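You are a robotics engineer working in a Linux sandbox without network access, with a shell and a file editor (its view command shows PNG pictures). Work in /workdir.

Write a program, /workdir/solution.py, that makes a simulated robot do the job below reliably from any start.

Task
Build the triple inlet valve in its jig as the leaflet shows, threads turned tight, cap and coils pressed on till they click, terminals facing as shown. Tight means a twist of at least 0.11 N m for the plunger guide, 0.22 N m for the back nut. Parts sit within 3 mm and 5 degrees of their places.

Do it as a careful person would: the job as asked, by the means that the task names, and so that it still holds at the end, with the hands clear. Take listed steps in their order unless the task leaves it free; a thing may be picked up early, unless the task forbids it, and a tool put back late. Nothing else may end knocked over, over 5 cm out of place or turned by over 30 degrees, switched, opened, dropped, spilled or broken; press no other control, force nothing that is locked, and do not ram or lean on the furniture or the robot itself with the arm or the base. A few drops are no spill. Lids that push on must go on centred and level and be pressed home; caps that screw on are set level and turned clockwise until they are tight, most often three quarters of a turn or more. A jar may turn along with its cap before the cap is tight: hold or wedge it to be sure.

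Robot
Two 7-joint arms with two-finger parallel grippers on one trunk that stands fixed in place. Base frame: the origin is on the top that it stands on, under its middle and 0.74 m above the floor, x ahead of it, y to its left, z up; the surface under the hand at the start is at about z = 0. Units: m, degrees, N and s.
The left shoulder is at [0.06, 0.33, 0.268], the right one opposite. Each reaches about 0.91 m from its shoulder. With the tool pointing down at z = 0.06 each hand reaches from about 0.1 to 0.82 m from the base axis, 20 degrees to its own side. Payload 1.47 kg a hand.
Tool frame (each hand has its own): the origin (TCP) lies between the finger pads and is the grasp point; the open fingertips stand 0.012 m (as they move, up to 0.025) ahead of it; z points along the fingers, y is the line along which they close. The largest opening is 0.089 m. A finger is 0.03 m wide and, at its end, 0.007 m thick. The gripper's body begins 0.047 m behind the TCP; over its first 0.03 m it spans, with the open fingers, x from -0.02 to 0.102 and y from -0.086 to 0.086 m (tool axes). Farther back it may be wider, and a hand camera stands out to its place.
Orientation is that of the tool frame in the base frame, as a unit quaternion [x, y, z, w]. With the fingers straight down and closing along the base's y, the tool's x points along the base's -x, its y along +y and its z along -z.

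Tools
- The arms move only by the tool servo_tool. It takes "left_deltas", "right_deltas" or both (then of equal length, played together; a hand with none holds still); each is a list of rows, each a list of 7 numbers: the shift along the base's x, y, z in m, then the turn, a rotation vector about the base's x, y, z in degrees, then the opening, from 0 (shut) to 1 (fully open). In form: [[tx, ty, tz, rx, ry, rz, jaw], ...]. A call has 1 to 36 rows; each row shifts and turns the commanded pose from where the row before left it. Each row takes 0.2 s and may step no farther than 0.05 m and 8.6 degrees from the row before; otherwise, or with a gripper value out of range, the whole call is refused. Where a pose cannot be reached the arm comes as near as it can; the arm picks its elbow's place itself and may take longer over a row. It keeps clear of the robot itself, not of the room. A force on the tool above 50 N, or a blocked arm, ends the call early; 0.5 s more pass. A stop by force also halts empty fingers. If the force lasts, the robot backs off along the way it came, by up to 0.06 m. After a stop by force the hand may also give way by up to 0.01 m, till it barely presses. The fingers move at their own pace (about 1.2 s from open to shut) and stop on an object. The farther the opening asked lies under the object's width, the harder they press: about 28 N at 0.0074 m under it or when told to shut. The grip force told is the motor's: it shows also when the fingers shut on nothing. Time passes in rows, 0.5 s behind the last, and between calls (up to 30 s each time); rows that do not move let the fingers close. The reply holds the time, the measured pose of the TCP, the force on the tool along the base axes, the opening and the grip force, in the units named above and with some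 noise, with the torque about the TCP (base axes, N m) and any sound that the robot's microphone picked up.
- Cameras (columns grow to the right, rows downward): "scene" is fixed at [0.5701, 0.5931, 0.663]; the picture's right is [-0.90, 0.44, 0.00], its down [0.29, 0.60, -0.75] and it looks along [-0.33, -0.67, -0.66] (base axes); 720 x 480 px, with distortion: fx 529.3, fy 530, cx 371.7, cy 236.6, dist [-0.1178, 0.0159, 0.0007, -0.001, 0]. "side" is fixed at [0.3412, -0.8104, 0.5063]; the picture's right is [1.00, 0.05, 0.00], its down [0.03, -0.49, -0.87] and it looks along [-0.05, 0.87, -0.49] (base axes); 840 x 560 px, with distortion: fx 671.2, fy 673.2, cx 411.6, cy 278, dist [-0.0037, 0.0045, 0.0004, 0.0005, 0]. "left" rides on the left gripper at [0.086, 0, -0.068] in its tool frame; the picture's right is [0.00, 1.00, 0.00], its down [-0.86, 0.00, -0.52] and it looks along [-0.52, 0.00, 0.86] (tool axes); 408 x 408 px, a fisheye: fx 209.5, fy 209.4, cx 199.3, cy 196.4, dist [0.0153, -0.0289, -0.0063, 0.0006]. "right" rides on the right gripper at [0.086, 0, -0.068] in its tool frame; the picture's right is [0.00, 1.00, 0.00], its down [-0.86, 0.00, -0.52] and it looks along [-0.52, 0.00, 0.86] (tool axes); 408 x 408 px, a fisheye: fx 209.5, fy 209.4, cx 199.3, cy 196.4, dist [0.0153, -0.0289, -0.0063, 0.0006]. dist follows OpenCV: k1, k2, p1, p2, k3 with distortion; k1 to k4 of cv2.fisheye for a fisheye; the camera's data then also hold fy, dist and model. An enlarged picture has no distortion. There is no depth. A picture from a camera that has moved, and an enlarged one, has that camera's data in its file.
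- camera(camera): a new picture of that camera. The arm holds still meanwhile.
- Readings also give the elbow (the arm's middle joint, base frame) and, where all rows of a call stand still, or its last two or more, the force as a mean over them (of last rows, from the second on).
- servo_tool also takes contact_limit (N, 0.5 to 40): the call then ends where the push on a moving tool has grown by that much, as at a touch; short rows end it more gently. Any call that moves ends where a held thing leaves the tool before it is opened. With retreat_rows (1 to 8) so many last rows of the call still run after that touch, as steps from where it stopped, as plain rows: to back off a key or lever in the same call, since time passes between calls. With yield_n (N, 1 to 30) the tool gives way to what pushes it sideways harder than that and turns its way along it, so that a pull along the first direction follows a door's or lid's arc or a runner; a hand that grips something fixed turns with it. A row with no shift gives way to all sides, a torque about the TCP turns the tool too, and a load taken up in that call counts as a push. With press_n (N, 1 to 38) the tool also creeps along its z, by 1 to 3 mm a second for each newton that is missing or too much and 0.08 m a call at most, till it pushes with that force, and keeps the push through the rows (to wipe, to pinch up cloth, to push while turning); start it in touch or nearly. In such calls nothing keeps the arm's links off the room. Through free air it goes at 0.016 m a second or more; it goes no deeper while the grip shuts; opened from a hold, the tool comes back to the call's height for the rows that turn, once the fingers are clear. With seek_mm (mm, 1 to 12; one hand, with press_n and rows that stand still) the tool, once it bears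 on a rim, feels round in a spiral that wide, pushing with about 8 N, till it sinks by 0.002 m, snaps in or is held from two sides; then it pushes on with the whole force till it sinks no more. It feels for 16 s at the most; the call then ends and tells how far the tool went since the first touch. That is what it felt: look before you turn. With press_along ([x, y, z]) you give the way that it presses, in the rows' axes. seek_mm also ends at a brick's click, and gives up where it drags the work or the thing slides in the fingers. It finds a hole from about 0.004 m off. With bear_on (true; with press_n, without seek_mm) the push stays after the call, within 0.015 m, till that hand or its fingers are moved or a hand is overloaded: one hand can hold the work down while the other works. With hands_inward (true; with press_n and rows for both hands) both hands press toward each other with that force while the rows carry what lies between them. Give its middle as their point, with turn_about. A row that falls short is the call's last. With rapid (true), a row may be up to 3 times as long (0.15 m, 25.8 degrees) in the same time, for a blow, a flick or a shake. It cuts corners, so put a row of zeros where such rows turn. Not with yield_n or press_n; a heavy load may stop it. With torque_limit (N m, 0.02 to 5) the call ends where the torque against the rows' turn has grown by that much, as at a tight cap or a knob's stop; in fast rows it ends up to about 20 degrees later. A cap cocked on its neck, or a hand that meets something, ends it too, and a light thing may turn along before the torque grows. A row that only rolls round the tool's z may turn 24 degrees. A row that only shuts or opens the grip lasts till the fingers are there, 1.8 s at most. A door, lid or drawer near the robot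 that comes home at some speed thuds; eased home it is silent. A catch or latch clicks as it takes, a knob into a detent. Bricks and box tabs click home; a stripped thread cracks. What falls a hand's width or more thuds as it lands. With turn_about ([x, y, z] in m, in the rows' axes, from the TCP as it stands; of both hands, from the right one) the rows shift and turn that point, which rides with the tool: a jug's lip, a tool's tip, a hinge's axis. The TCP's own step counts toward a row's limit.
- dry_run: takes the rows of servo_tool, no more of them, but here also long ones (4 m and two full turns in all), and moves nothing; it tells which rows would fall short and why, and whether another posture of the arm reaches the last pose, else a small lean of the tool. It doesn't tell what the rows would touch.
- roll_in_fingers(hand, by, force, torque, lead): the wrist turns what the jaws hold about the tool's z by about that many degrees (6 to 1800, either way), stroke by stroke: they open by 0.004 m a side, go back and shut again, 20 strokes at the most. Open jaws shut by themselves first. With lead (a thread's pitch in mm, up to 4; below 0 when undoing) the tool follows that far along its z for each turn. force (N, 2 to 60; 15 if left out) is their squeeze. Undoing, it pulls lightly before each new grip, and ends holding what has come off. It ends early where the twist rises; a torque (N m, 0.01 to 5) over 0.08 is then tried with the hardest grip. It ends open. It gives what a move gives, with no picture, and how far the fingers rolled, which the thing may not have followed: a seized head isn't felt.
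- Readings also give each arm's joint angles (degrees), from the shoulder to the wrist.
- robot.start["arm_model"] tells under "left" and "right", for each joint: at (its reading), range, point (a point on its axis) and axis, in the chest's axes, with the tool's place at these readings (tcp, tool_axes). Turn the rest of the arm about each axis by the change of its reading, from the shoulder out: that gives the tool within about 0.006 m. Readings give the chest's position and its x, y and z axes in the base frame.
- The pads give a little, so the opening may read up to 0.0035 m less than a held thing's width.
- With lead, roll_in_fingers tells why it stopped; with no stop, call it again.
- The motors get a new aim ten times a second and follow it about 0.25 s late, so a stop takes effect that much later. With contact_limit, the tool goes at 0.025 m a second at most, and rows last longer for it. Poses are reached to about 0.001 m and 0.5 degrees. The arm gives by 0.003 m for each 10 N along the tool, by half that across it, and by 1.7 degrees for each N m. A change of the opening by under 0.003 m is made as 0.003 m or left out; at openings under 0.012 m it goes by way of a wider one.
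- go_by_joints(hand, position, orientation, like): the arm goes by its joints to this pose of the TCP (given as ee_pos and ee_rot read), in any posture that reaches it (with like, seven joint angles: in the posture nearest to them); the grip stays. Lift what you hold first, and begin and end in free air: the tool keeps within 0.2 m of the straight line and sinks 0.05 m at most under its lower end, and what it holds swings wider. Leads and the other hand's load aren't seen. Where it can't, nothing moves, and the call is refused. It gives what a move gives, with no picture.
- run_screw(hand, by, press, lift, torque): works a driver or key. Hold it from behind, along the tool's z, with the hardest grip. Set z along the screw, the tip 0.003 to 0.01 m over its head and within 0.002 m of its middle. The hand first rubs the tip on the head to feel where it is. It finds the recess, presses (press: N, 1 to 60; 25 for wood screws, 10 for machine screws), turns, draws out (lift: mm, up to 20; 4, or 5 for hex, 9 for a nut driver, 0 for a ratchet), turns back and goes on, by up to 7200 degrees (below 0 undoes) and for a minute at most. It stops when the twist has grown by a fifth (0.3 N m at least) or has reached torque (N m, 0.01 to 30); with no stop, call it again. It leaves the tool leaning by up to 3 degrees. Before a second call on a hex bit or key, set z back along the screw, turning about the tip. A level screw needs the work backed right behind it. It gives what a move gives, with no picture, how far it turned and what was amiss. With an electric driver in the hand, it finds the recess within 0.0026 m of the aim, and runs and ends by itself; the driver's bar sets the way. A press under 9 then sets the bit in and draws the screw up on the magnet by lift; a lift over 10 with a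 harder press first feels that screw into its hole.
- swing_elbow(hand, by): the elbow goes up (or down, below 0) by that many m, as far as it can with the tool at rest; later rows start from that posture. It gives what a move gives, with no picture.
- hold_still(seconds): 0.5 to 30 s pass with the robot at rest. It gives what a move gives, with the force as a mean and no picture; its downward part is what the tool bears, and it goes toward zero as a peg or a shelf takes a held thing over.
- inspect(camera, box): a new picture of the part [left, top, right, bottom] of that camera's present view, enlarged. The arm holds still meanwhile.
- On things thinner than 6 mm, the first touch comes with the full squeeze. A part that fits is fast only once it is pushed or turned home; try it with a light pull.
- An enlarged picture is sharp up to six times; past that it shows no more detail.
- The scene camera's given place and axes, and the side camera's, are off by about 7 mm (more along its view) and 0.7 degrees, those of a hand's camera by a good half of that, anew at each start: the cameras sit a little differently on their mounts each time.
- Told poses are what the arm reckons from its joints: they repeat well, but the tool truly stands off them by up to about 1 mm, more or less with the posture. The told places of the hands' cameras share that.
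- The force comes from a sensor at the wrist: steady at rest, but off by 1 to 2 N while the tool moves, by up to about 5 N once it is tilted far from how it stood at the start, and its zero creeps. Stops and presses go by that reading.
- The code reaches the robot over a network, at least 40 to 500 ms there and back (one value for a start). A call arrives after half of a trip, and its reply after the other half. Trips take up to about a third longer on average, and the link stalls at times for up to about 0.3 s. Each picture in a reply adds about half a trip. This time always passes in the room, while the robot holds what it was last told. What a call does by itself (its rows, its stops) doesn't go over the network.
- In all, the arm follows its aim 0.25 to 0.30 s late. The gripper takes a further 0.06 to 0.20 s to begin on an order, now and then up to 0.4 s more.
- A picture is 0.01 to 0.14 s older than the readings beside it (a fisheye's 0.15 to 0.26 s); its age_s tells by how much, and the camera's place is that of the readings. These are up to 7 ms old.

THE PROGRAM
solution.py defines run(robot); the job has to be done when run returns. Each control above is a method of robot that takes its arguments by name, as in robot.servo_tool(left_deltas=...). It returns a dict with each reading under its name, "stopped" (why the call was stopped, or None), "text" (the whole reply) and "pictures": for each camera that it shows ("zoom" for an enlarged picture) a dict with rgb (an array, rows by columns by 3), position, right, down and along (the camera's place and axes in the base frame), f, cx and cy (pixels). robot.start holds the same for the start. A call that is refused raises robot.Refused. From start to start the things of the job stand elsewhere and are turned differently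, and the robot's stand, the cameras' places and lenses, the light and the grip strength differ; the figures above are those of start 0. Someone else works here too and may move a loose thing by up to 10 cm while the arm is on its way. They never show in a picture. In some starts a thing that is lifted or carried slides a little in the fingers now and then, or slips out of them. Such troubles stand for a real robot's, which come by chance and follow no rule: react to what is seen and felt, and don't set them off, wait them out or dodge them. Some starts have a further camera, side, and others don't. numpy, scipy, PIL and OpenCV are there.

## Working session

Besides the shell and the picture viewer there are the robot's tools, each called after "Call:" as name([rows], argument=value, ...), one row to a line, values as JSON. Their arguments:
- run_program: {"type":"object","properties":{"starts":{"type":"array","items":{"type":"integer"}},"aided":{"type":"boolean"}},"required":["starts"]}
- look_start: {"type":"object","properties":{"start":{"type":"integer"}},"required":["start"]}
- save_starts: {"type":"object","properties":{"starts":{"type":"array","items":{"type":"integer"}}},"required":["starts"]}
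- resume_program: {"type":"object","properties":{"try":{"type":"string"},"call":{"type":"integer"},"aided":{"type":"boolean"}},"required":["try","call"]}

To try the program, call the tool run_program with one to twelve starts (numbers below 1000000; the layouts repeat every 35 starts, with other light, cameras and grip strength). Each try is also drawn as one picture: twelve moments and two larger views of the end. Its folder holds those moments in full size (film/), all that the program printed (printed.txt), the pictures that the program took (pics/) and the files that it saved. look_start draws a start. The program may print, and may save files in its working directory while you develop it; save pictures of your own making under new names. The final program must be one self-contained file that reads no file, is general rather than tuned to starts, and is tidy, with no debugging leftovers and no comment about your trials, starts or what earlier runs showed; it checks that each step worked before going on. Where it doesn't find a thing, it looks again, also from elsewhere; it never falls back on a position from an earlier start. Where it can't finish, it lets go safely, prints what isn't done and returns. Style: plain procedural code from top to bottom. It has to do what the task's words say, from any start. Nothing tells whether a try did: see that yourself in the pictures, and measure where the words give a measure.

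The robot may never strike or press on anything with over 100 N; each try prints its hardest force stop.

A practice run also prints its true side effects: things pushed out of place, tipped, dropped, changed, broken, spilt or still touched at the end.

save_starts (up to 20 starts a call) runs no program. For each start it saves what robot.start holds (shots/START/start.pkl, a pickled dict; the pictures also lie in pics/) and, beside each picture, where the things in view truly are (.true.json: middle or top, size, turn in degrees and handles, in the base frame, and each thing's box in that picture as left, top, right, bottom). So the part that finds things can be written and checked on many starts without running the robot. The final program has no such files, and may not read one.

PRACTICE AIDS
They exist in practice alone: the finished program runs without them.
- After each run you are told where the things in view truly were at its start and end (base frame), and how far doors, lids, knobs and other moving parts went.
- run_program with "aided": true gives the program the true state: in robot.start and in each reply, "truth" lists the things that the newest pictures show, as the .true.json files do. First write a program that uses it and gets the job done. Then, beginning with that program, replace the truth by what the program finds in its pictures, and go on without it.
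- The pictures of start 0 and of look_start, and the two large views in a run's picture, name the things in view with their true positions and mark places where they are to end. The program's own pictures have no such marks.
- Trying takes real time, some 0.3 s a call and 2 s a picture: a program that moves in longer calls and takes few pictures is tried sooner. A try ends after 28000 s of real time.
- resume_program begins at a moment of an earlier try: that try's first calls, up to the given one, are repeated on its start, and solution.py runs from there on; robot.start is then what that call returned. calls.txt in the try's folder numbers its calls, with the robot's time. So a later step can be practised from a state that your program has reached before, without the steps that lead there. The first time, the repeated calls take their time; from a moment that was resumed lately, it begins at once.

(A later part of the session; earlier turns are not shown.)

```bash
cd /workdir; wc -l src/*; cat src/a_head.py src/e_map.py
```

```text
   52 src/a_head.py
  139 src/b_shapes.py
  200 src/c_vision.py
  200 src/d_search.py
  158 src/e_map.py
  214 src/f_arm.py
   85 src/g_survey.py
  122 src/h_grip.py
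  192 src/i_handle.py
  168 src/j_mount.py
   86 src/z_run.py
 1616 total
"""Builds the triple inlet valve in its jig, with the two hand cameras as the only eyes.

Lengths are in mm and angles in degrees; a pose is a 4 x 4 matrix in the base frame.
"""
import itertools

import cv2
import numpy as np
from scipy import ndimage
from scipy.optimize import least_squares
from scipy.spatial.transform import Rotation


# ---------------------------------------------------------------- poses

def pose(at=(0, 0, 0), rotation=np.eye(3)):
    T = np.eye(4)
    T[:3, :3], T[:3, 3] = rotation, at
    return T


def turn(x=0.0, y=0.0, z=0.0):
    return Rotation.from_rotvec([x, y, z], degrees=True).as_matrix()


def turn_of(rotation):
    return Rotation.from_matrix(rotation[:3, :3]).as_rotvec(degrees=True)


def apply(T, points):
    return np.asarray(points, float) @ T[:3, :3].T + T[:3, 3]


def shifted(T, by):
    return pose(T[:3, 3] + by, T[:3, :3])


def yaw_of(T):
    return np.degrees(np.arctan2(T[1, 0], T[0, 0]))


def wrap(angle):
    return (angle + 180) % 360 - 180


def unit(v):
    return v / (np.linalg.norm(v, axis=-1, keepdims=True) + 1e-9)


inverse, norm = np.linalg.inv, np.linalg.norm
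UP = np.array([0.0, 0.0, 1.0])


# ---------------------------------------------------------------- room for the hand

SHOULDER = dict(left=np.array([60.0, 330.0]), right=np.array([60.0, -330.0]))
POSTS = (*SHOULDER.values(), np.array([-30.0, 0.0]))
TRAVEL_HEIGHT = 330.0
MAP = {}  # charts of the bench, and lists of places: where things got lost, not to be used, and looked at in vain


def note_ground(pics):
    """Notes where these pictures show bare mat and where paper, and takes the mat's outline for the bench's."""
    for pic in pics:
        mat, seen = from_above(pic, AIR, 0)
        MAP['bare'] = MAP.get('bare', False) | (mat > 0.5)
        if pic['tool'] is not None:
            MAP['views'] = MAP.get('views', 0.01) + seen
            MAP['bright'] = MAP.get('bright', 0) + from_above(pic, PAPER, 0)[0]
    labels = ndimage.label(cv2.erode(cv2.morphologyEx(np.uint8(MAP['bare']), cv2.MORPH_CLOSE, disc(2)), disc(12)))[0]
    inside = np.argwhere((labels > 0) & (np.bincount(labels.ravel())[labels] > 1500))
    corners = np.vstack([inside, np.transpose(map_cells(MAP['robot'])) // CELL])[:, ::-1]
    MAP['bench'] = cv2.fillConvexPoly(np.zeros(labels.shape, np.uint8), cv2.convexHull(np.int32(corners)), 1) > 0


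def map_clutter():
    """Gives a height to all ground that is neither bare mat nor a known thing: bins, the leaflet, the walls."""
    heights = np.zeros(GROUND.shape[:2], np.float32)
    for jig in all_of('jig'):
        known = MAP['known'] = MAP.get('known', False) | (cv2.dilate(heights_of(THINGS), disc(8))[::CELL, ::CELL] > 0)
        near_robot = (GROUND[..., 0] < 60) & (abs(GROUND[..., 1]) < 450)
        taken = cv2.morphologyEx(np.uint8(~(MAP['bare'] | known | near_robot)), cv2.MORPH_OPEN, disc(2))
        depth = ndimage.distance_transform_edt(cv2.morphologyEx(taken, cv2.MORPH_CLOSE, disc(3))) * CELL
        labels, count = ndimage.label(depth > 0)
        heights = np.clip(3.5 * ndimage.maximum(depth, labels, np.arange(count + 1)), 35, 160)[labels]
        solid = np.float32(depth > 0)
        paper = (cv2.blur(solid * np.float32(MAP['bright'] / MAP['views']), (81, 81)) > 0.25 * cv2.blur(solid, (81, 81))) & (heights > 100)
        ahead = cv2.line(np.zeros((141, 141), np.float32), (70, 70), np.int32(70.5 - 70 * jig['pose'][1::-1, 0]), 1)
        slope = 2.4 * CELL * 70 * cv2.filter2D(solid * paper, -1, ahead / ahead.sum())
        heights = solid * np.minimum(np.maximum(heights * ~paper, 20 + slope), 290)
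    heights[~MAP['bench']] = 1000
    MAP['clutter'] = np.float32(np.kron(heights, np.ones((CELL, CELL))))
    map_room()


def charts(heights):
    """A height map as it is, a little wider for the fingers, and generous for the rest of the hand."""
    return dict(exact=heights, tight=cv2.dilate(heights, disc(2)), loose=cv2.dilate(cv2.dilate(heights, disc(2)), disc(6)))


BOOM, UNDER_BOOM = charts(heights_of([dict(kind='boom', pose=pose())])), 82.0


def map_room(but=None):
    """Height maps of all that stands about but the mast's boom, which the fingers can reach under."""
    MAP.update(charts(np.maximum(MAP['clutter'], heights_of([t for t in THINGS if t is not but and t['kind'] != 'boom']))))


def tip_ahead(width):
    """How far the fingertips stand ahead of the TCP; they swing back as they open."""
    return np.sqrt(55 ** 2 - (width / 2 - 9) ** 2) - 29.8


def box_points(xs, ys, zs, step):
    axes = [np.linspace(a, b, int(abs(b - a) / step) + 2) for a, b in (xs, ys, zs)]
    points = np.stack(np.meshgrid(*axes, indexing='ij'), -1)
    shell = np.ones(points.shape[:3], bool)
    shell[1:-1, 1:-1, 1:-1] = False
    return points[shell]


HAND_BODY = np.vstack([box_points(*box, 11) for box in (
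    ((-26, 26), (-52, 52), (-70, -47)), ((-38, 38), (-52, 52), (-150, -70)), ((-58, -33), (-17, 17), (-118, -80)),
    ((72, 108), (-18, 18), (-97, -63)), ((37, 90), (-8, 8), (-125, -90)), ((-42, 42), (-42, 42), (-300, -150)))])


def hand_points(width, opening=None):
    """Points of the fingers, as they close from an opening to a width, and of the rest of the hand."""
    inner, outer, tip = width / 2, (opening or width) / 2, tip_ahead(width)
    finger = np.vstack([box_points((-13.5, 13.5), (inner, outer + 7), (tip - 3, tip), 3),
                        box_points((-15.5, 15.5), (inner, outer + 7), (tip - 41, tip - 2.5), 3.5),
                        box_points((-9, 9), (outer + 7, outer + 13.5), (tip - 45, tip - 8), 4)])
    knuckle = np.vstack([box_points((-14, 14), (outer, outer + 20 + 12 * k), (tip - 53 - 11 * k, tip - 42 - 11 * k), 11)
                         for k in range(3)])
    return np.vstack([finger, finger * [1, -1, 1]]), np.vstack([knuckle, knuckle * [1, -1, 1], HAND_BODY])


def gap_under(T, points, chart):
    points = apply(T, points)
    cells, z = map_cells(points), points[:, 2]
    return (z - np.maximum(MAP[chart][cells], BOOM[chart][cells] * (z > UNDER_BOOM))).min()


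def meets_boom(T, points):
    points = apply(T, points)
    return ((points[:, 2] > UNDER_BOOM + 4) & (points[:, 2] < BOOM['exact'][map_cells(points)])).any()


def spare_room(T, shape):
    """How much lower the hand could go; under 0, how much higher it would have to be."""
    return min(gap_under(T, shape[0], 'tight') - 1.2, gap_under(T, shape[1], 'loose') - 8)


def has_room(T, shape):
    return spare_room(T, shape) > 0


def down(heading, lean=0.0):
    """The tool's rotation with its camera towards heading; a positive lean raises the camera's side."""
    return turn(z=heading) @ turn(x=180) @ turn(y=lean)


def stance(hand, T):
    """A tool pose as the wrist's bearing and distance from the shoulder, the TCP's height, twist and lean."""
    out = apply(T, (0, 0, -240))[:2] - SHOULDER[hand]
    bearing = np.degrees(np.arctan2(out[1], out[0]))
    twist = wrap(np.degrees(np.arctan2(T[1, 1], T[0, 1])) + 90 - bearing)
    return np.array([bearing, norm(out), T[2, 3], twist, np.degrees(np.arctan2(T[2, 0], -T[2, 2]))])


def from_stance(hand, values):
    bearing, distance, height, twist, lean = values
    R = down(bearing + twist, lean)
    return pose(np.r_[SHOULDER[hand] + distance * turn(z=bearing)[:2, 0] + 240 * R[:2, 2], height], R)


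def column_gap(T):
    """Roughly how much nearer to an arm's column the robot would let the gripper come."""
    out = min((T[:2, 3] - column for column in SHOULDER.values()), key=norm)
    return norm(out) - 95 - 42 * (unit(out) @ T[:2, 1]) ** 4


def comfortable(hand, T):
    bearing, distance, _, twist, _ = stance(hand, T)
    return (abs(bearing) < 150 and 175 < distance < 740 and abs(twist) < 163
            and column_gap(T) > -8 and stance(other(hand), T)[1] > 135)


def route(hand, start, goal, points, wound=0.0):
    """Waypoints that swing round the shoulder, lifted to clear whatever lies below; None if walled in.
    wound is the twist that the wrist's own joint tells at the start."""
    a, b = stance(hand, start), stance(hand, goal)
    if min(abs(a[3]), abs(wound)) > 110:
        a[3] = wound + wrap(a[3] - wound)
    length = max(np.radians(abs(b[0] - a[0])) * max(a[1], b[1]), norm(goal[:2, 3] - start[:2, 3]),
                 2.5 * abs(b[3] + b[0] - a[3] - a[0]), 3.5 * abs(b[4] - a[4]))
    if length < 4:
        return [goal]
    count = int(length / 20) + 2
    way = [start] + [from_stance(hand, a + (b - a) * k / count) for k in range(1, count)] + [goal]
    heights = np.array([T[2, 3] + max(0.0, min(22, length) - gap_under(T, points, 'loose' if length > 12 else 'tight'))
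                        for T in way])
    heights = ndimage.maximum_filter1d(heights, 3)
    heights = np.max([h - 20 * abs(np.arange(count + 1) - k) for k, h in enumerate(heights)], 0)
    way = [shifted(T, UP * (h - T[2, 3])) for T, h in zip(way, heights)]
    climbs = [shifted(T, UP * rise) for T, h in ((start, heights[0]), (goal, heights[-1])) for rise in np.arange(15, h - T[2, 3], 15)]
    if heights.max() > max(start[2, 3], goal[2, 3], TRAVEL_HEIGHT) + 1 or any(meets_boom(T, points) for T in way + climbs):
        return None
    return way + [goal]
```

```bash
cd /workdir; cat src/f_arm.py src/h_grip.py
```

```text
# ---------------------------------------------------------------- moving and looking

HANDS = ('left', 'right')
SIDE_OF = dict(left=1, right=-1)
FULL_OPENING = 88.7
ARM = dict(left={}, right={})  # the newest readings, the opening asked, the camera's mount and the thing held
LINK = {}


class Setback(Exception):
    """A step did not go as planned; the job looks again and goes on from what it finds."""


def note(reply):
    """Keeps the readings. The aim is the commanded pose, drawn only part of the way to each measured one."""
    for hand in HANDS:
        ARM[hand].update(pose=pose(1000 * np.array(reply[hand + '_ee_pos']),
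                                   Rotation.from_quat(reply[hand + '_ee_rot']).as_matrix()),
                         width=1000 * reply[hand + '_gripper_width'], grip=reply[hand + '_gripper_force'],
                         elbow=1000 * np.array(reply[hand + '_elbow']), joints=reply[hand + '_joint angles'])
        measured, aim = ARM[hand]['pose'], ARM[hand].get('aim', pose())
        miss = measured[:3, 3] - aim[:3, 3]
        ARM[hand]['aim'] = shifted(measured, -0.7 * miss * (norm(miss) < 1.6 and not reply.get('stopped')))
    LINK['clicked'] |= any(sound in str(reply.get('heard')) for sound in ('snap', 'click'))
    return reply


def told_eye(picture):
    axes = Rotation.from_matrix(np.column_stack([picture[k] for k in ('right', 'down', 'along')])).as_matrix()
    return pose(1000 * np.array(picture['position']), axes)


def straightened(shot):
    """A whole picture of any camera, without its lens's distortion."""
    lens = np.array([[shot['f'], 0, shot['cx']], [0, shot['fy'], shot['cy']], [0, 0, 1]])
    if shot['model'] == 'fisheye':
        f, rgb = 120.0, cv2.fisheye.undistortImage(shot['rgb'], lens, shot['dist'], Knew=np.c_[np.eye(3, 2) * 120, lens[:, 2]])
    else:
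        f, rgb = shot['f'], cv2.undistort(shot['rgb'], lens, shot['dist'])
    return dict(rgb=rgb, f=f, centre=lens[:2, 2], eye=told_eye(shot), tool=None)


def connect(robot):
    LINK.update(robot=robot, clicked=False, setbacks=0)
    note(robot.start)
    for hand, arm in ARM.items():
        lens = robot.start['pictures'][hand]
        arm.update(lens=lens, mount=inverse(arm['pose']) @ told_eye(lens), calibrated=False, jaw=FULL_OPENING, held=None)
    THINGS[:] = [dict(kind=kind, pose=pose(), score=1.0, loose=False) for kind in ('mast', 'boom')] + [
        dict(kind='column', pose=pose((*SHOULDER[hand], 0)), score=1.0, loose=False) for hand in HANDS]
    MAP.clear()
    MAP.update(lost=[], taken=[], empty=[])
    MAP['robot'] = np.vstack([apply(arm['pose'], HAND_BODY * 1.25) for arm in ARM.values()])
    note_ground([straightened(shot) for shot in robot.start['pictures'].values()])
    map_clutter()


def rows_along(hand, way, step, twist):
    rows, last = [], ARM[hand]['aim']
    for T in way:
        shift, spin = T[:3, 3] - last[:3, 3], turn_of(T[:3, :3] @ last[:3, :3].T)
        count = int(np.ceil(max(norm(shift) / step, norm(spin) / twist) - 1e-4))
        if count:
            rows += [[*map(float, shift / count / 1000), *map(float, spin / count), ARM[hand]['jaw'] / FULL_OPENING]] * count
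            last = T
    return rows


def still(hand, count):
    return [[0.0] * 6 + [ARM[hand]['jaw'] / FULL_OPENING]] * count


def play(hand, rows, **options):
    for k in range(0, len(rows), 36):
        reply = LINK['robot'].servo_tool(**{hand + '_deltas': rows[k:k + 36]}, **options)
        aim = ARM[hand]['aim'] = shifted(ARM[hand]['aim'], 1000 * np.sum(rows[k:k + 36], 0)[:3])
        note(reply)
        if 'out of reach' in reply['text'] and norm((aim - ARM[hand]['pose'])[:3, 3]) > 2.5:
            reply = dict(reply, stopped='it fell short')
        if reply['stopped']:
            break
    return reply


def move(hand, way, step=30.0, rest=1, **options):
    return play(hand, rows_along(hand, way, step, 8) + still(hand, rest), **options)


def set_opening(hand, width):
    ARM[hand]['jaw'] = float(np.clip(width, 0, FULL_OPENING))
    for _ in range(3):
        if not play(hand, still(hand, 2))['stopped']:
            break


def bulk(hand, width=None, held=None):
    """All points that travel with the tool."""
    held = held or ARM[hand]['held']
    fingers, rest = hand_points(width or max(ARM[hand]['width'], ARM[hand]['jaw']))
    load = [apply(held['in_hand'], MODELS[held['kind']]['rough'])] if held else []
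    return np.vstack([fingers[::3], rest] + load)


def raised(hand, T, gap=15.0):
    return shifted(T, UP * max(0.0, gap - gap_under(T, bulk(hand), 'loose')))


def way_round(hand, *stops):
    """A way through these poses that the room allows, or None."""
    way, points, wound = [ARM[hand]['pose']], bulk(hand), SIDE_OF[hand] * ARM[hand]['joints'][6]
    for stop in stops:
        leg = route(hand, way[-1], stop, points, wound * (len(way) == 1))
        if leg is None:
            return None
        way += leg
    return way


def sidesteps(hand, T):
    """The stops that a way may make next to one of its ends: none, one farther from the robot, one drawn in."""
    out = min((T[:3, 3] * (1, 1, 0) - (*post, 0) for post in POSTS), key=norm)
    bearing, _, _, twist, _ = stance(hand, T)
    return [[], [raised(hand, shifted(T, 90 * unit(out)))], [from_stance(hand, (bearing, 215, TRAVEL_HEIGHT, twist / 2, 0))]]


def objection(hand, way):
    """Asks the robot whether the arm can follow these waypoints from where it stands; gives '' if it can."""
    bends = [0.0] + [norm(a[:3, 3] - 2 * b[:3, 3] + c[:3, 3]) + 9 * (k % 3 == 0)
                     for k, (a, b, c) in enumerate(zip(way, way[1:], way[2:]))] + [1e9]
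    rows = rows_along(hand, [way[k] for k in sorted(np.argsort(bends[-len(way):])[-30:])], 1000, 120)
    try:
        text = LINK['robot'].dry_run(**{hand + '_deltas': rows[:36]})['text'] if rows else ''
    except LINK['robot'].Refused as refusal:
        return str(refusal)
    return text if 'fall short' in text else ''


def way_to(hand, goal, then=()):
    """The simplest way that the room allows and the arm can follow, going on to the poses of then; or None."""
    leaving, coming = sidesteps(hand, ARM[hand]['pose']), sidesteps(hand, goal)
    for i, j in ((0, 0), (1, 0), (0, 1), (1, 1), (2, 2), (1, 2), (2, 1)):
        way = way_round(hand, *leaving[i], *coming[j], goal)
        why_not = objection(hand, way + list(then)) if way else 'no room'
        if not why_not:
            return way
        if 'no clear posture' in why_not:
            break
    return None


def follow(hand, way, rest):
    """Goes along a way. The elbow wanders to the side meanwhile, where it would meet the robot, so it is raised again."""
    arm, stopped = ARM[hand], move(hand, way, rest=rest)['stopped']
    if stopped or norm((arm['pose'] - way[-1])[:3, 3]) > 6:
        raise Setback('the %s hand did not arrive: %s' % (hand, stopped or 'it fell short'))
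    if abs(turn(z=stance(hand, arm['pose'])[0])[:2, 1] @ (arm['elbow'][:2] - SHOULDER[hand])) > 80:
        note(LINK['robot'].swing_elbow(hand=hand, by=0.3))
        move(hand, way[-1:], rest=2)


def travel(hand, goal, rest=3):
    way = way_to(hand, goal)
    if way is None:
        raise Setback('there is no free way for the %s hand' % hand)
    follow(hand, way, rest)


def park(hand):
    """Takes a hand out of the other one's way, to the outermost place that the bench has room for."""
    for bearing in SIDE_OF[hand] * np.array([45, 70, 95, 20, 0, -20]):
        spot = from_stance(hand, (bearing, 280, TRAVEL_HEIGHT, -np.clip(bearing, -45, 45), 0))
        if norm(ARM[hand]['pose'] - spot) < 8:
            return
        way = way_to(hand, spot)
        if way:
            return follow(hand, way, 0)


def other(hand):
    return HANDS[1 - HANDS.index(hand)]


def picture(hand, box, suits=('small',)):
    arm = ARM[hand]
    shot = LINK['robot'].inspect(camera=hand, box=[float(v) for v in box])['pictures']['zoom']
    return dict(rgb=shot['rgb'], f=shot['f'], centre=np.array([shot['cx'], shot['cy']]), hand=hand, tool=arm['pose'],
                eye=arm['pose'] @ arm['mount'], width=arm['width'], suits=suits)


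def close_up(hand, point, half, suits=('small',)):
    """An enlarged picture that shows at least half (mm) to each side of a point."""
    lens, q = ARM[hand]['lens'], apply(inverse(ARM[hand]['pose'] @ ARM[hand]['mount']), point)
    angle = np.arctan2(norm(q[:2]), q[2])
    radius = lens['f'] * angle * (1 + sum(k * angle ** (2 * n + 2) for n, k in enumerate(lens['dist'])))
    size = np.clip(lens['f'] * np.arctan(half / norm(q)), 30, 150)
    centre = np.clip(np.array([lens['cx'], lens['cy']]) + radius * unit(q[:2]), size, 407 - size)
    return picture(hand, np.r_[centre - size, centre + size], suits)


def tiles(hand):
    return [picture(hand, (u, v, u + 115, v + 115)) for v in (45, 140) for u in (90, 195)] + [
        picture(hand, (85, 45, 315, 275), ('large',))]


def viewpoint(hand, point, heading, lean, distance):
    """The tool pose whose camera looks straight at a point from a distance."""
    eye = pose((0, 0, 0), down(heading, lean)) @ ARM[hand]['mount']
    return pose(point - distance * eye[:3, 2] - eye[:3, 3], down(heading, lean))


def bearing_of(hand, point):
    return np.degrees(np.arctan2(*(point[:2] - SHOULDER[hand])[::-1]))



# ---------------------------------------------------------------- choosing a grip

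def grip_at(span, width, tip, across=None, x=0.0, give=9.0):
    """span: the heights between which the pads touch; tip: the height of the fingertips; across: the way the jaws
    close, None if any way round will do; give: how far under the width they are told to close."""
    return dict(line=np.array([(x, 0, z) for z in np.arange(*span, 0.5)]), width=width, tip=tip, across=across, give=give)


# The first grip of each kind is the one to mount it with; the others only serve to move it.
GRIPS = {
    'body': [grip_at((24, 44), 29.8, 28, (0, 1, 0), INLET), grip_at((46, 61), 25.2, 46.5, None, INLET)],
    'bracket': [grip_at((0, 9), 36, 2.2, (1, 0, 0))],
    'nut': [grip_at((0, 9.3), 37.4, 2.5)],
    'limiter': [grip_at((1, 10), 18, 5.5)],
    'filter': [grip_at((2, 14), 18, 8)],
    'cap': [grip_at((0, 17), 31, 7)],
    'diaphragm': [grip_at((5.5, 13), 13, 7.5, give=3), grip_at((0.5, 5), 18.1, 1.5, give=3)],
    'plunger': [grip_at((1, 21), 8, 10)],
    'guide': [grip_at((19, 46), 12.9, 23), grip_at((1, 17), 30.6, 4), grip_at((21.5, 26), 49, 0, (0, 0, 1))],
    'coil': [grip_at((0, 26.5), 31, 11, (0, 1, 0))] + [grip_at((2, 25), 41.5, 11, (x, 0.87, 0), give=19) for x in (0.5, -0.5)],
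}
HOVER = 55.0


def above(T, height=HOVER):
    return shifted(T, height * UP)


def hover_over(T, shape):
    """The pose straight over T from which the hand comes down, lower than usual if the boom is in the way; or None."""
    heights = list(itertools.takewhile(lambda height: has_room(above(T, height), shape), np.arange(5, HOVER + 1, 5)))
    return above(T, heights[-1]) if len(heights) > 5 else None


def grasps(thing, grips, leans, shifts):
    """Tool poses that have room to take the thing, each as deep as it can be, with a cost and its grip."""
    P, model, found = thing['pose'], MODELS[thing['kind']], []
    for order, grip in enumerate(grips):
        line, tip, shape = apply(P, grip['line']), tip_ahead(grip['width']), hand_points(grip['width'], grip['width'] + 8)
        pads, wide = hand_points(grip['width'] + 3)[0], hand_points(grip['width'], grip['width'] + 16)
        across = P[:3, :3] @ grip['across'] if grip['across'] else np.cross(P[:3, 2], UP)
        headings = np.degrees(np.arctan2(across[1], across[0])) + np.array([90, 270] if abs(across[2]) < 0.3 else [])
        if abs(P[2, 2]) > 0.9 and not grip['across']:
            headings = np.arange(0, 360, 15) + DICE.uniform(0, 15)
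        deepest = line.mean(0) - UP * (grip['line'][:, 2].mean() - grip['tip'] if P[2, 2] > 0.9 else 10)
        for heading, lean, shift in itertools.product(headings, leans, shifts):
            R = down(heading, lean)
            lowest = pose(deepest + shift * turn(z=heading)[:, 0] - tip * R[:, 2], R)
            for rise in np.arange(max(0.0, 0.01 - spare_room(lowest, shape)), 22, 1.0):
                T = above(lowest, rise)
                q = apply(inverse(T), line)
                touch = 0.5 * ((abs(q[:, 0]) < 13.5) & (q[:, 2] < tip)).sum()
                if touch > 3.4 and not colour_at(model, apply(inverse(P) @ T, pads)).any() and has_room(T, shape):
                    found.append((order + (not has_room(T, wide)) + abs(lean) / 40 + abs(shift) / 6 + 6 / touch + rise / 10, T, grip))
                    break
    return found


def strain(hand, T):
    """How awkward a tool pose is for the arm."""
    bearing, distance, _, twist, _ = stance(hand, T)
    inward = -turn(z=bearing)[:, 0] @ T[:3, 2]
    return (((distance - 400) / 200) ** 2 + (twist / 120) ** 2 + (bearing / 110) ** 2 + 3 * inward ** 2
            + (max(0, 25 - column_gap(T)) + max(0, 205 - distance) + max(0, 205 - stance(other(hand), T)[1])) / 10)


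def endings(hand, held, goals, sweep=(0,)):
    """The goals that this hold can serve and the tool's pose at each, the easiest first.
    The hand must have room there when it is turned by each angle of sweep, and a little to spare while it is empty."""
    width, spare, found = held['grip']['width'] + 2, 2 * (held is not ARM[hand]['held']), []
    shape = hand_points(width + spare, width + spare + 14 * (len(sweep) > 1))
    for k, goal in enumerate(goals):
        end = goal @ inverse(held['in_hand'])
        turned = [above(end, 2 - spare) @ pose((0, 0, 0), turn(z=angle)) for angle in sweep]
        if abs(end[2, 1]) < 0.1 and end[2, 2] < -0.22 and all(comfortable(hand, E) and has_room(E, shape) for E in turned):
            found.append((strain(hand, end) + 2 * k / len(goals) * (norm((goals[0] - goals[-1])[:, 3]) > 10), goal, end))
    return [(goal, end) for _, goal, end in sorted(found, key=lambda e: e[0])]


def can_reach(hand, T, width, refused):
    """Asks whether the arm can come down to a tool pose, unless it has refused one much like it."""
    traits, hover = np.r_[stance(hand, T), min(column_gap(T), 25)], hover_over(T, hand_points(width, width + 8))
    if hover is None or len(refused) > 50 or any((abs(traits - known) < (8, 15, 50, 30, 6, 4)).all() for known in refused):
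        return False
    park(other(hand))
    if way_to(hand, hover, [T], width + 14):
        return True
    refused.append(traits)
    return False


def goal_for(hand, held, goals, sweep, refused):
    return next((goal for goal, end in endings(hand, held, goals, sweep) if can_reach(hand, end, held['grip']['width'] - 8, refused)), None)


def plan(thing, options, goals, sweep=(0,)):
    """Chooses a hand and one of the grasps that can serve a goal; after a setback it is readier to try another."""
    picks = [(cost + strain(hand, T) + ((norm(goals[0][:2, 3] - SHOULDER[hand]) - 400) / 200) ** 2
              + DICE.uniform(0, LINK['setbacks']), hand, T, grip)
             for cost, T, grip in options for hand in HANDS if comfortable(hand, T)]
    refused = dict(left=[], right=[])
    for _, hand, T, grip in sorted(picks, key=lambda p: p[0]):
        held = dict(kind=thing['kind'], in_hand=inverse(T) @ thing['pose'], grip=grip, share=0.0, home=thing['pose'])
        if (endings(hand, held, goals, sweep) and can_reach(hand, T, grip['width'], refused[hand])
                and goal_for(hand, held, goals, sweep, refused[hand]) is not None):
            return hand, held
    return None, None


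def free_spots(near):
    """Places on the mat with room all round, the handiest first."""
    ground, jig = GROUND[::2, ::2], all_of('jig')[0]['pose'][:3, 3]
    free = MAP['tight'][::2 * CELL, ::2 * CELL] < 1
    for point in MAP['taken']:
        free &= norm((ground - point)[..., :2], axis=-1) > 20
    room = ndimage.distance_transform_edt(free) * 2 * CELL
    handy = np.min([abs(norm(ground[..., :2] - s, axis=-1) - 380) for s in SHOULDER.values()], 0)
    merit = np.minimum(room, 85) - 0.1 * handy - 0.05 * norm(ground - near, axis=-1) - 0.08 * norm(ground - jig, axis=-1)
    peaks = (merit == ndimage.maximum_filter(merit, 25)) & (room > 40) & (ground[..., 0] > 120)
    return ground[peaks][np.argsort(-merit[peaks])[:6]]
```

```bash
cd /workdir; cat src/i_handle.py src/z_run.py
```

```text
# ---------------------------------------------------------------- picking up and putting down

def look_at(thing, hand):
    """Brings what is known of a loose thing and its neighbours up to date from a close picture."""
    kind, middle = thing['kind'], middle_of(thing)
    pic = close_up(hand, middle, MODELS[kind]['radius'] + 22)
    score, T = locate(kind, pic, thing['pose'], 8, thing)
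    if score < SURE:
        score, T = max((score + 0.02, T), search(kind, [pic], middle, 15, True, thing), key=lambda s: s[0])
    if score < LIKELY - 0.03:
        forget(thing)
        MAP['lost'].append(middle)
        MAP['empty'].append((kind, middle))
        raise Setback('the %s is not where it was seen' % kind)
    thing.update(pose=T, score=max(score, SURE + 0.01))
    for near in THINGS:
        if near['loose'] and near is not thing and in_frame(pic, project(pic, middle_of(near)), 40):
            score, T = locate(near['kind'], pic, near['pose'], 4, near)
            near['pose'] = T if score > LIKELY + 0.04 else near['pose']


def fit_held(hand, slack, axes):
    """Where the picture shows the held thing, in the tool's frame, and the share of its edges that it shows."""
    held = ARM[hand]['held']
    model, expected = MODELS[held['kind']], ARM[hand]['pose'] @ held['in_hand']
    pic = close_up(hand, apply(expected, model['middle']), model['radius'] + 8)
    T, share, _ = fit(model, expected, [pic], slack, [finger_blockers(pic)], axes, start=1.0)
    return inverse(pic['tool']) @ T, share


def grips_it(hand):
    arm, grip = ARM[hand], ARM[hand]['held']['grip']
    return arm['grip'] > 0.8 and min(-5, 4 - grip['give']) < arm['width'] - grip['width'] < 2.8


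def pick_up(thing, hand, held):
    """Looks once more, takes the thing and lifts it. Gives False, untouched, if the plan no longer suits it."""
    arm, grip, planned = ARM[hand], held['grip'], thing['pose']
    map_room()
    set_opening(hand, max(grip['width'] + 25, 55))
    travel(hand, raised(hand, above(planned @ inverse(held['in_hand']))))
    look_at(thing, hand)
    grasp = thing['pose'] @ inverse(held['in_hand'])
    map_room(but=thing)
    opening = next((grip['width'] + extra for extra in (14, 10, 7)
                    if has_room(above(grasp, 0.5), hand_points(grip['width'], grip['width'] + extra))), None)
    if opening is None or norm(turn_of(thing['pose'] @ inverse(planned))) > 12:
        return False
    if objection(hand, [above(grasp, 25), grasp]):
        raise Setback('the arm cannot come down to the %s' % thing['kind'])
    set_opening(hand, opening)
    move(hand, [above(grasp, 25)])
    if move(hand, [grasp], step=5, contact_limit=5)['stopped'] and arm['pose'][2, 3] > grasp[2, 3] + 1.5:
        forget(thing)
        MAP['lost'].append(grasp[:3, 3])
        raise Setback('the fingers met something on their way to the %s' % thing['kind'])
    set_opening(hand, grip['width'] - grip['give'])
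    forget(thing)
    arm['held'] = held
    held['in_hand'] = inverse(arm['pose']) @ thing['pose']
    held['in_hand'][1, 3] -= apply(held['in_hand'], grip['line']).mean(0)[1]
    if not grips_it(hand):
        MAP['empty'].append((thing['kind'], middle_of(thing)))
        raise Setback('the fingers did not close on the %s' % thing['kind'])
    yaw_slack = 3 if LOOKS[thing['kind']]['spin'] or abs(planned[2, 2]) < 0.9 else 0
    held['in_hand'], held['share'] = fit_held(hand, (1.5, 1.5, 0, 0, 0, yaw_slack), np.eye(3))
    if move(hand, [above(arm['pose'])], step=15, rest=0)['stopped'] or not grips_it(hand):
        raise Setback('the %s did not come up' % thing['kind'])
    map_room()
    return True


def has_slid(hand):
    """Compares the held thing's place in the fingers with where it was, and notes the new one if it has moved."""
    held, axes = ARM[hand]['held'], ARM[hand]['pose'][:3, :3]
    if not grips_it(hand):
        raise Setback('the %s slipped out of the fingers' % held['kind'])
    now, share = fit_held(hand, (2, 0.3, 0.3, 0, 3, 0), axes)
    corners = MODELS[held['kind']]['rough']
    slid = norm(apply(now, corners) - apply(held['in_hand'], corners), axis=1).mean() > 0.9 or share < 0.7 * held['share']
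    if slid:
        held['in_hand'] = fit_held(hand, (4, 0.3, 4, 0, 10, 0), axes)[0]
    return slid


def let_go(hand, at):
    """Opens the fingers, notes the thing in this pose and draws the hand up."""
    arm = ARM[hand]
    held, arm['held'] = arm['held'], None
    thing = dict(kind=held['kind'], pose=at, score=1.0, loose=True)
    THINGS.append(thing)
    set_opening(hand, held['grip']['width'] + 6)
    move(hand, [above(arm['pose'])], step=15, rest=0)
    map_room()
    return thing


def put_down(hand, goals):
    """Sets the held thing on the mat in the handiest of these poses; gives None if the arm can serve none."""
    held = ARM[hand]['held']
    goal = goal_for(hand, held, goals, (0,), [])
    if goal is None:
        return None
    travel(hand, above(goal @ inverse(held['in_hand'])))
    has_slid(hand)
    end = goal @ inverse(held['in_hand'])
    move(hand, [above(end, 15)])
    move(hand, [above(end, -2.5)], step=4, contact_limit=3)
    if ARM[hand]['pose'][2, 3] > end[2, 3] + 7:
        MAP['taken'].append(goal[:3, 3])
        raise Setback('something lies where the %s was to stand' % held['kind'])
    return let_go(hand, goal)


def rest_goals(kind, up, near):
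    """Poses on free mat with this side up. What lies on its side is laid across the nearer arm's reach."""
    tipped, goals = rest_turns(kind, up)[0], []
    for spot in free_spots(near):
        outward = unit(min((spot[:2] - s for s in SHOULDER.values()), key=norm))
        turns = [turn(z=yaw) @ tipped for yaw in np.arange(0, 360, 20) + DICE.uniform(0, 20)]
        goals += [resting(kind, R, spot) for R in turns if abs(up[2]) > 0.9 or abs(R[:2, 2] @ outward) < 0.5]
    return goals


def set_aside(hand):
    """Puts the held thing down on free mat, on the side that is nearest to how it hangs, or else where it lay."""
    held = ARM[hand]['held']
    now, looks = ARM[hand]['pose'] @ held['in_hand'], LOOKS[held['kind']]
    for up in sorted(np.array(looks['rests'] + looks['odd'], float), key=lambda r: -r @ now[2, :3]):
        thing = put_down(hand, rest_goals(held['kind'], up, now[:3, 3])) or put_down(hand, [held['home']])
        if thing:
            return thing
    raise Setback('there is no place to put the %s down' % held['kind'])


def shift(thing):
    """Stands the thing up if a hand can, or else takes it into the open; gives it as it then lies, or None."""
    kind, up = thing['kind'], thing['pose'][2, :3]
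    map_room(but=thing)
    options = grasps(thing, GRIPS[kind], (0, 15, -15, 30, -30, -37, 45, 52, 60), (0, 5, -5, 10, -10))
    rests = [np.array(r, float) for r in LOOKS[kind]['rests'] + LOOKS[kind]['odd'] if r[2] > up[2] + 0.5]
    for rest in sorted(rests, key=lambda r: -r[2]) + [up]:
        if rest is up:
            MAP['taken'].append(middle_of(thing))
        goals = rest_goals(kind, rest, middle_of(thing))
        hand, held = plan(thing, options if goals else [], goals)
        if hand:
            return (put_down(hand, goals) or set_aside(hand)) if pick_up(thing, hand, held) else thing
    return None


def make_way(thing):
    """Moves a neighbour that may keep the hands from the thing."""
    def gap(t):
        return norm(middle_of(t) - middle_of(thing)) - MODELS[t['kind']]['radius']

    if not any(map(shift, sorted((t for t in THINGS if t['loose'] and t is not thing and gap(t) < 90), key=gap)[:3])):
        raise Setback('no hand can get at the %s' % thing['kind'])
    return thing


def fetch(thing, goals, sweep):
    """Ends holding the thing in its mounting grip; gives the hand and the goal that it can serve."""
    for _ in range(8):
        map_room(but=thing)
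        options = grasps(thing, GRIPS[thing['kind']][:1], [0], [0, 5, -5]) if thing['pose'][2, 2] > 0.98 else []
        hand, held = plan(thing, options, goals, sweep)
        if not hand:
            thing = shift(thing) or make_way(thing)
        elif pick_up(thing, hand, held):
            goal = goal_for(hand, held, goals, sweep, [])
            if goal is not None:
                return hand, goal
            thing = set_aside(hand)
    raise Setback('the %s could not be brought into a good grip' % thing['kind'])


def free_hands():
    """After a setback: draws the hands up, notes where a thing got lost and puts down what is still held."""
    for hand, arm in ARM.items():
        play(hand, still(hand, 2))
        if arm['held'] and not grips_it(hand):
            MAP['lost'].append(arm['pose'][:3, 3])
            set_opening(hand, max(arm['width'], arm['held']['grip']['width']) + 6)
            arm['held'] = None
        map_room()
        if gap_under(arm['pose'], bulk(hand), 'tight') < 25:
            move(hand, [above(arm['pose'])], step=10, rest=0)
        if arm['held']:
            set_aside(hand)


# ---------------------------------------------------------------- the job

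WHOLE_BENCH = (np.array([250.0, 0, 0]), 1000)


def missing():
    return [kind for kind in LOOKS if kind != 'stand' and len(all_of(kind)) < LOOKS[kind]['count']]


def look_round():
    """Finds the jig, sets the cameras right on it, and then finds all the rest."""
    if not all_of('jig'):
        for hand in HANDS:
            move(hand, [above(ARM[hand]['pose'], TRAVEL_HEIGHT - ARM[hand]['pose'][2, 3])], rest=0)
        MAP['pictures'] = survey(*WHOLE_BENCH)
        find_things(MAP['pictures'], ['jig', 'body'])
    if not all_of('jig'):
        raise Setback('the jig is not to be seen')
    map_clutter()
    for hand in HANDS[::-1]:
        if not ARM[hand]['calibrated']:
            calibrate(hand)
    pics = MAP.pop('pictures')
    for pic in pics:
        pic['eye'] = pic['tool'] @ ARM[pic['hand']]['mount']
    for body in all_of('body'):
        forget(body)
    find_things(pics, list(LOOKS)[1:])
    map_clutter()
    if missing():
        look_again(*WHOLE_BENCH)


def look_again(around, reach):
    find_things(survey(around, reach), missing(), odd=True)
    map_clutter()


def next_part(kind):
    """A loose part of this kind, the least troublesome and nearest one; it looks again for what has gone astray."""
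    while MAP['lost'] and missing():
        look_again(MAP['lost'][-1] * (1, 1, 0), 170)
        MAP['lost'].pop()
    MAP['lost'].clear()
    if not all_of(kind, loose=True) and kind in missing():
        look_again(*WHOLE_BENCH)
    if not all_of(kind, loose=True):
        raise Setback('no loose %s is to be found' % kind)
    thing = min(all_of(kind, loose=True), key=lambda t: (t.get('tries', 0), norm(middle_of(t) - base_of(kind)['pose'][:3, 3])))
    thing['tries'] = thing.get('tries', 0) + 1
    return thing


def take_step(kind, spot):
    if not all(arm['calibrated'] for arm in ARM.values()):
        look_round()
    for thing in [t for t in THINGS if t['loose'] and floor_at(middle_of(t)) and kind == 'body' != t['kind'] and 'tries' not in t]:
        thing['tries'] = 0
        shift(thing)
    begun = [thing for thing in all_of(kind, loose=False) if not thing['done']]
    make_fast(begun[0] if begun else insert(next_part(kind), spot), spot)


def run(robot):
    connect(robot)
    steps = list(STEPS)
    while steps and LINK['setbacks'] < 8:
        try:
            if LINK['setbacks']:
                free_hands()
            take_step(*steps[0])
            steps, LINK['setbacks'] = steps[1:], 0
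        except (Setback, robot.Refused) as trouble:
            LINK['setbacks'] += 1
            print('Setback with the %s: %s.' % (steps[0][0], trouble))
    for _ in range(3):
        try:
            free_hands()
            for hand in HANDS:
                park(hand)
            break
        except (Setback, robot.Refused) as trouble:
            print('Setback in clearing the hands: %s.' % trouble)
    print('Not done: %s.' % ', '.join(kind for kind, _ in steps) if steps else 'The valve is built.')
```

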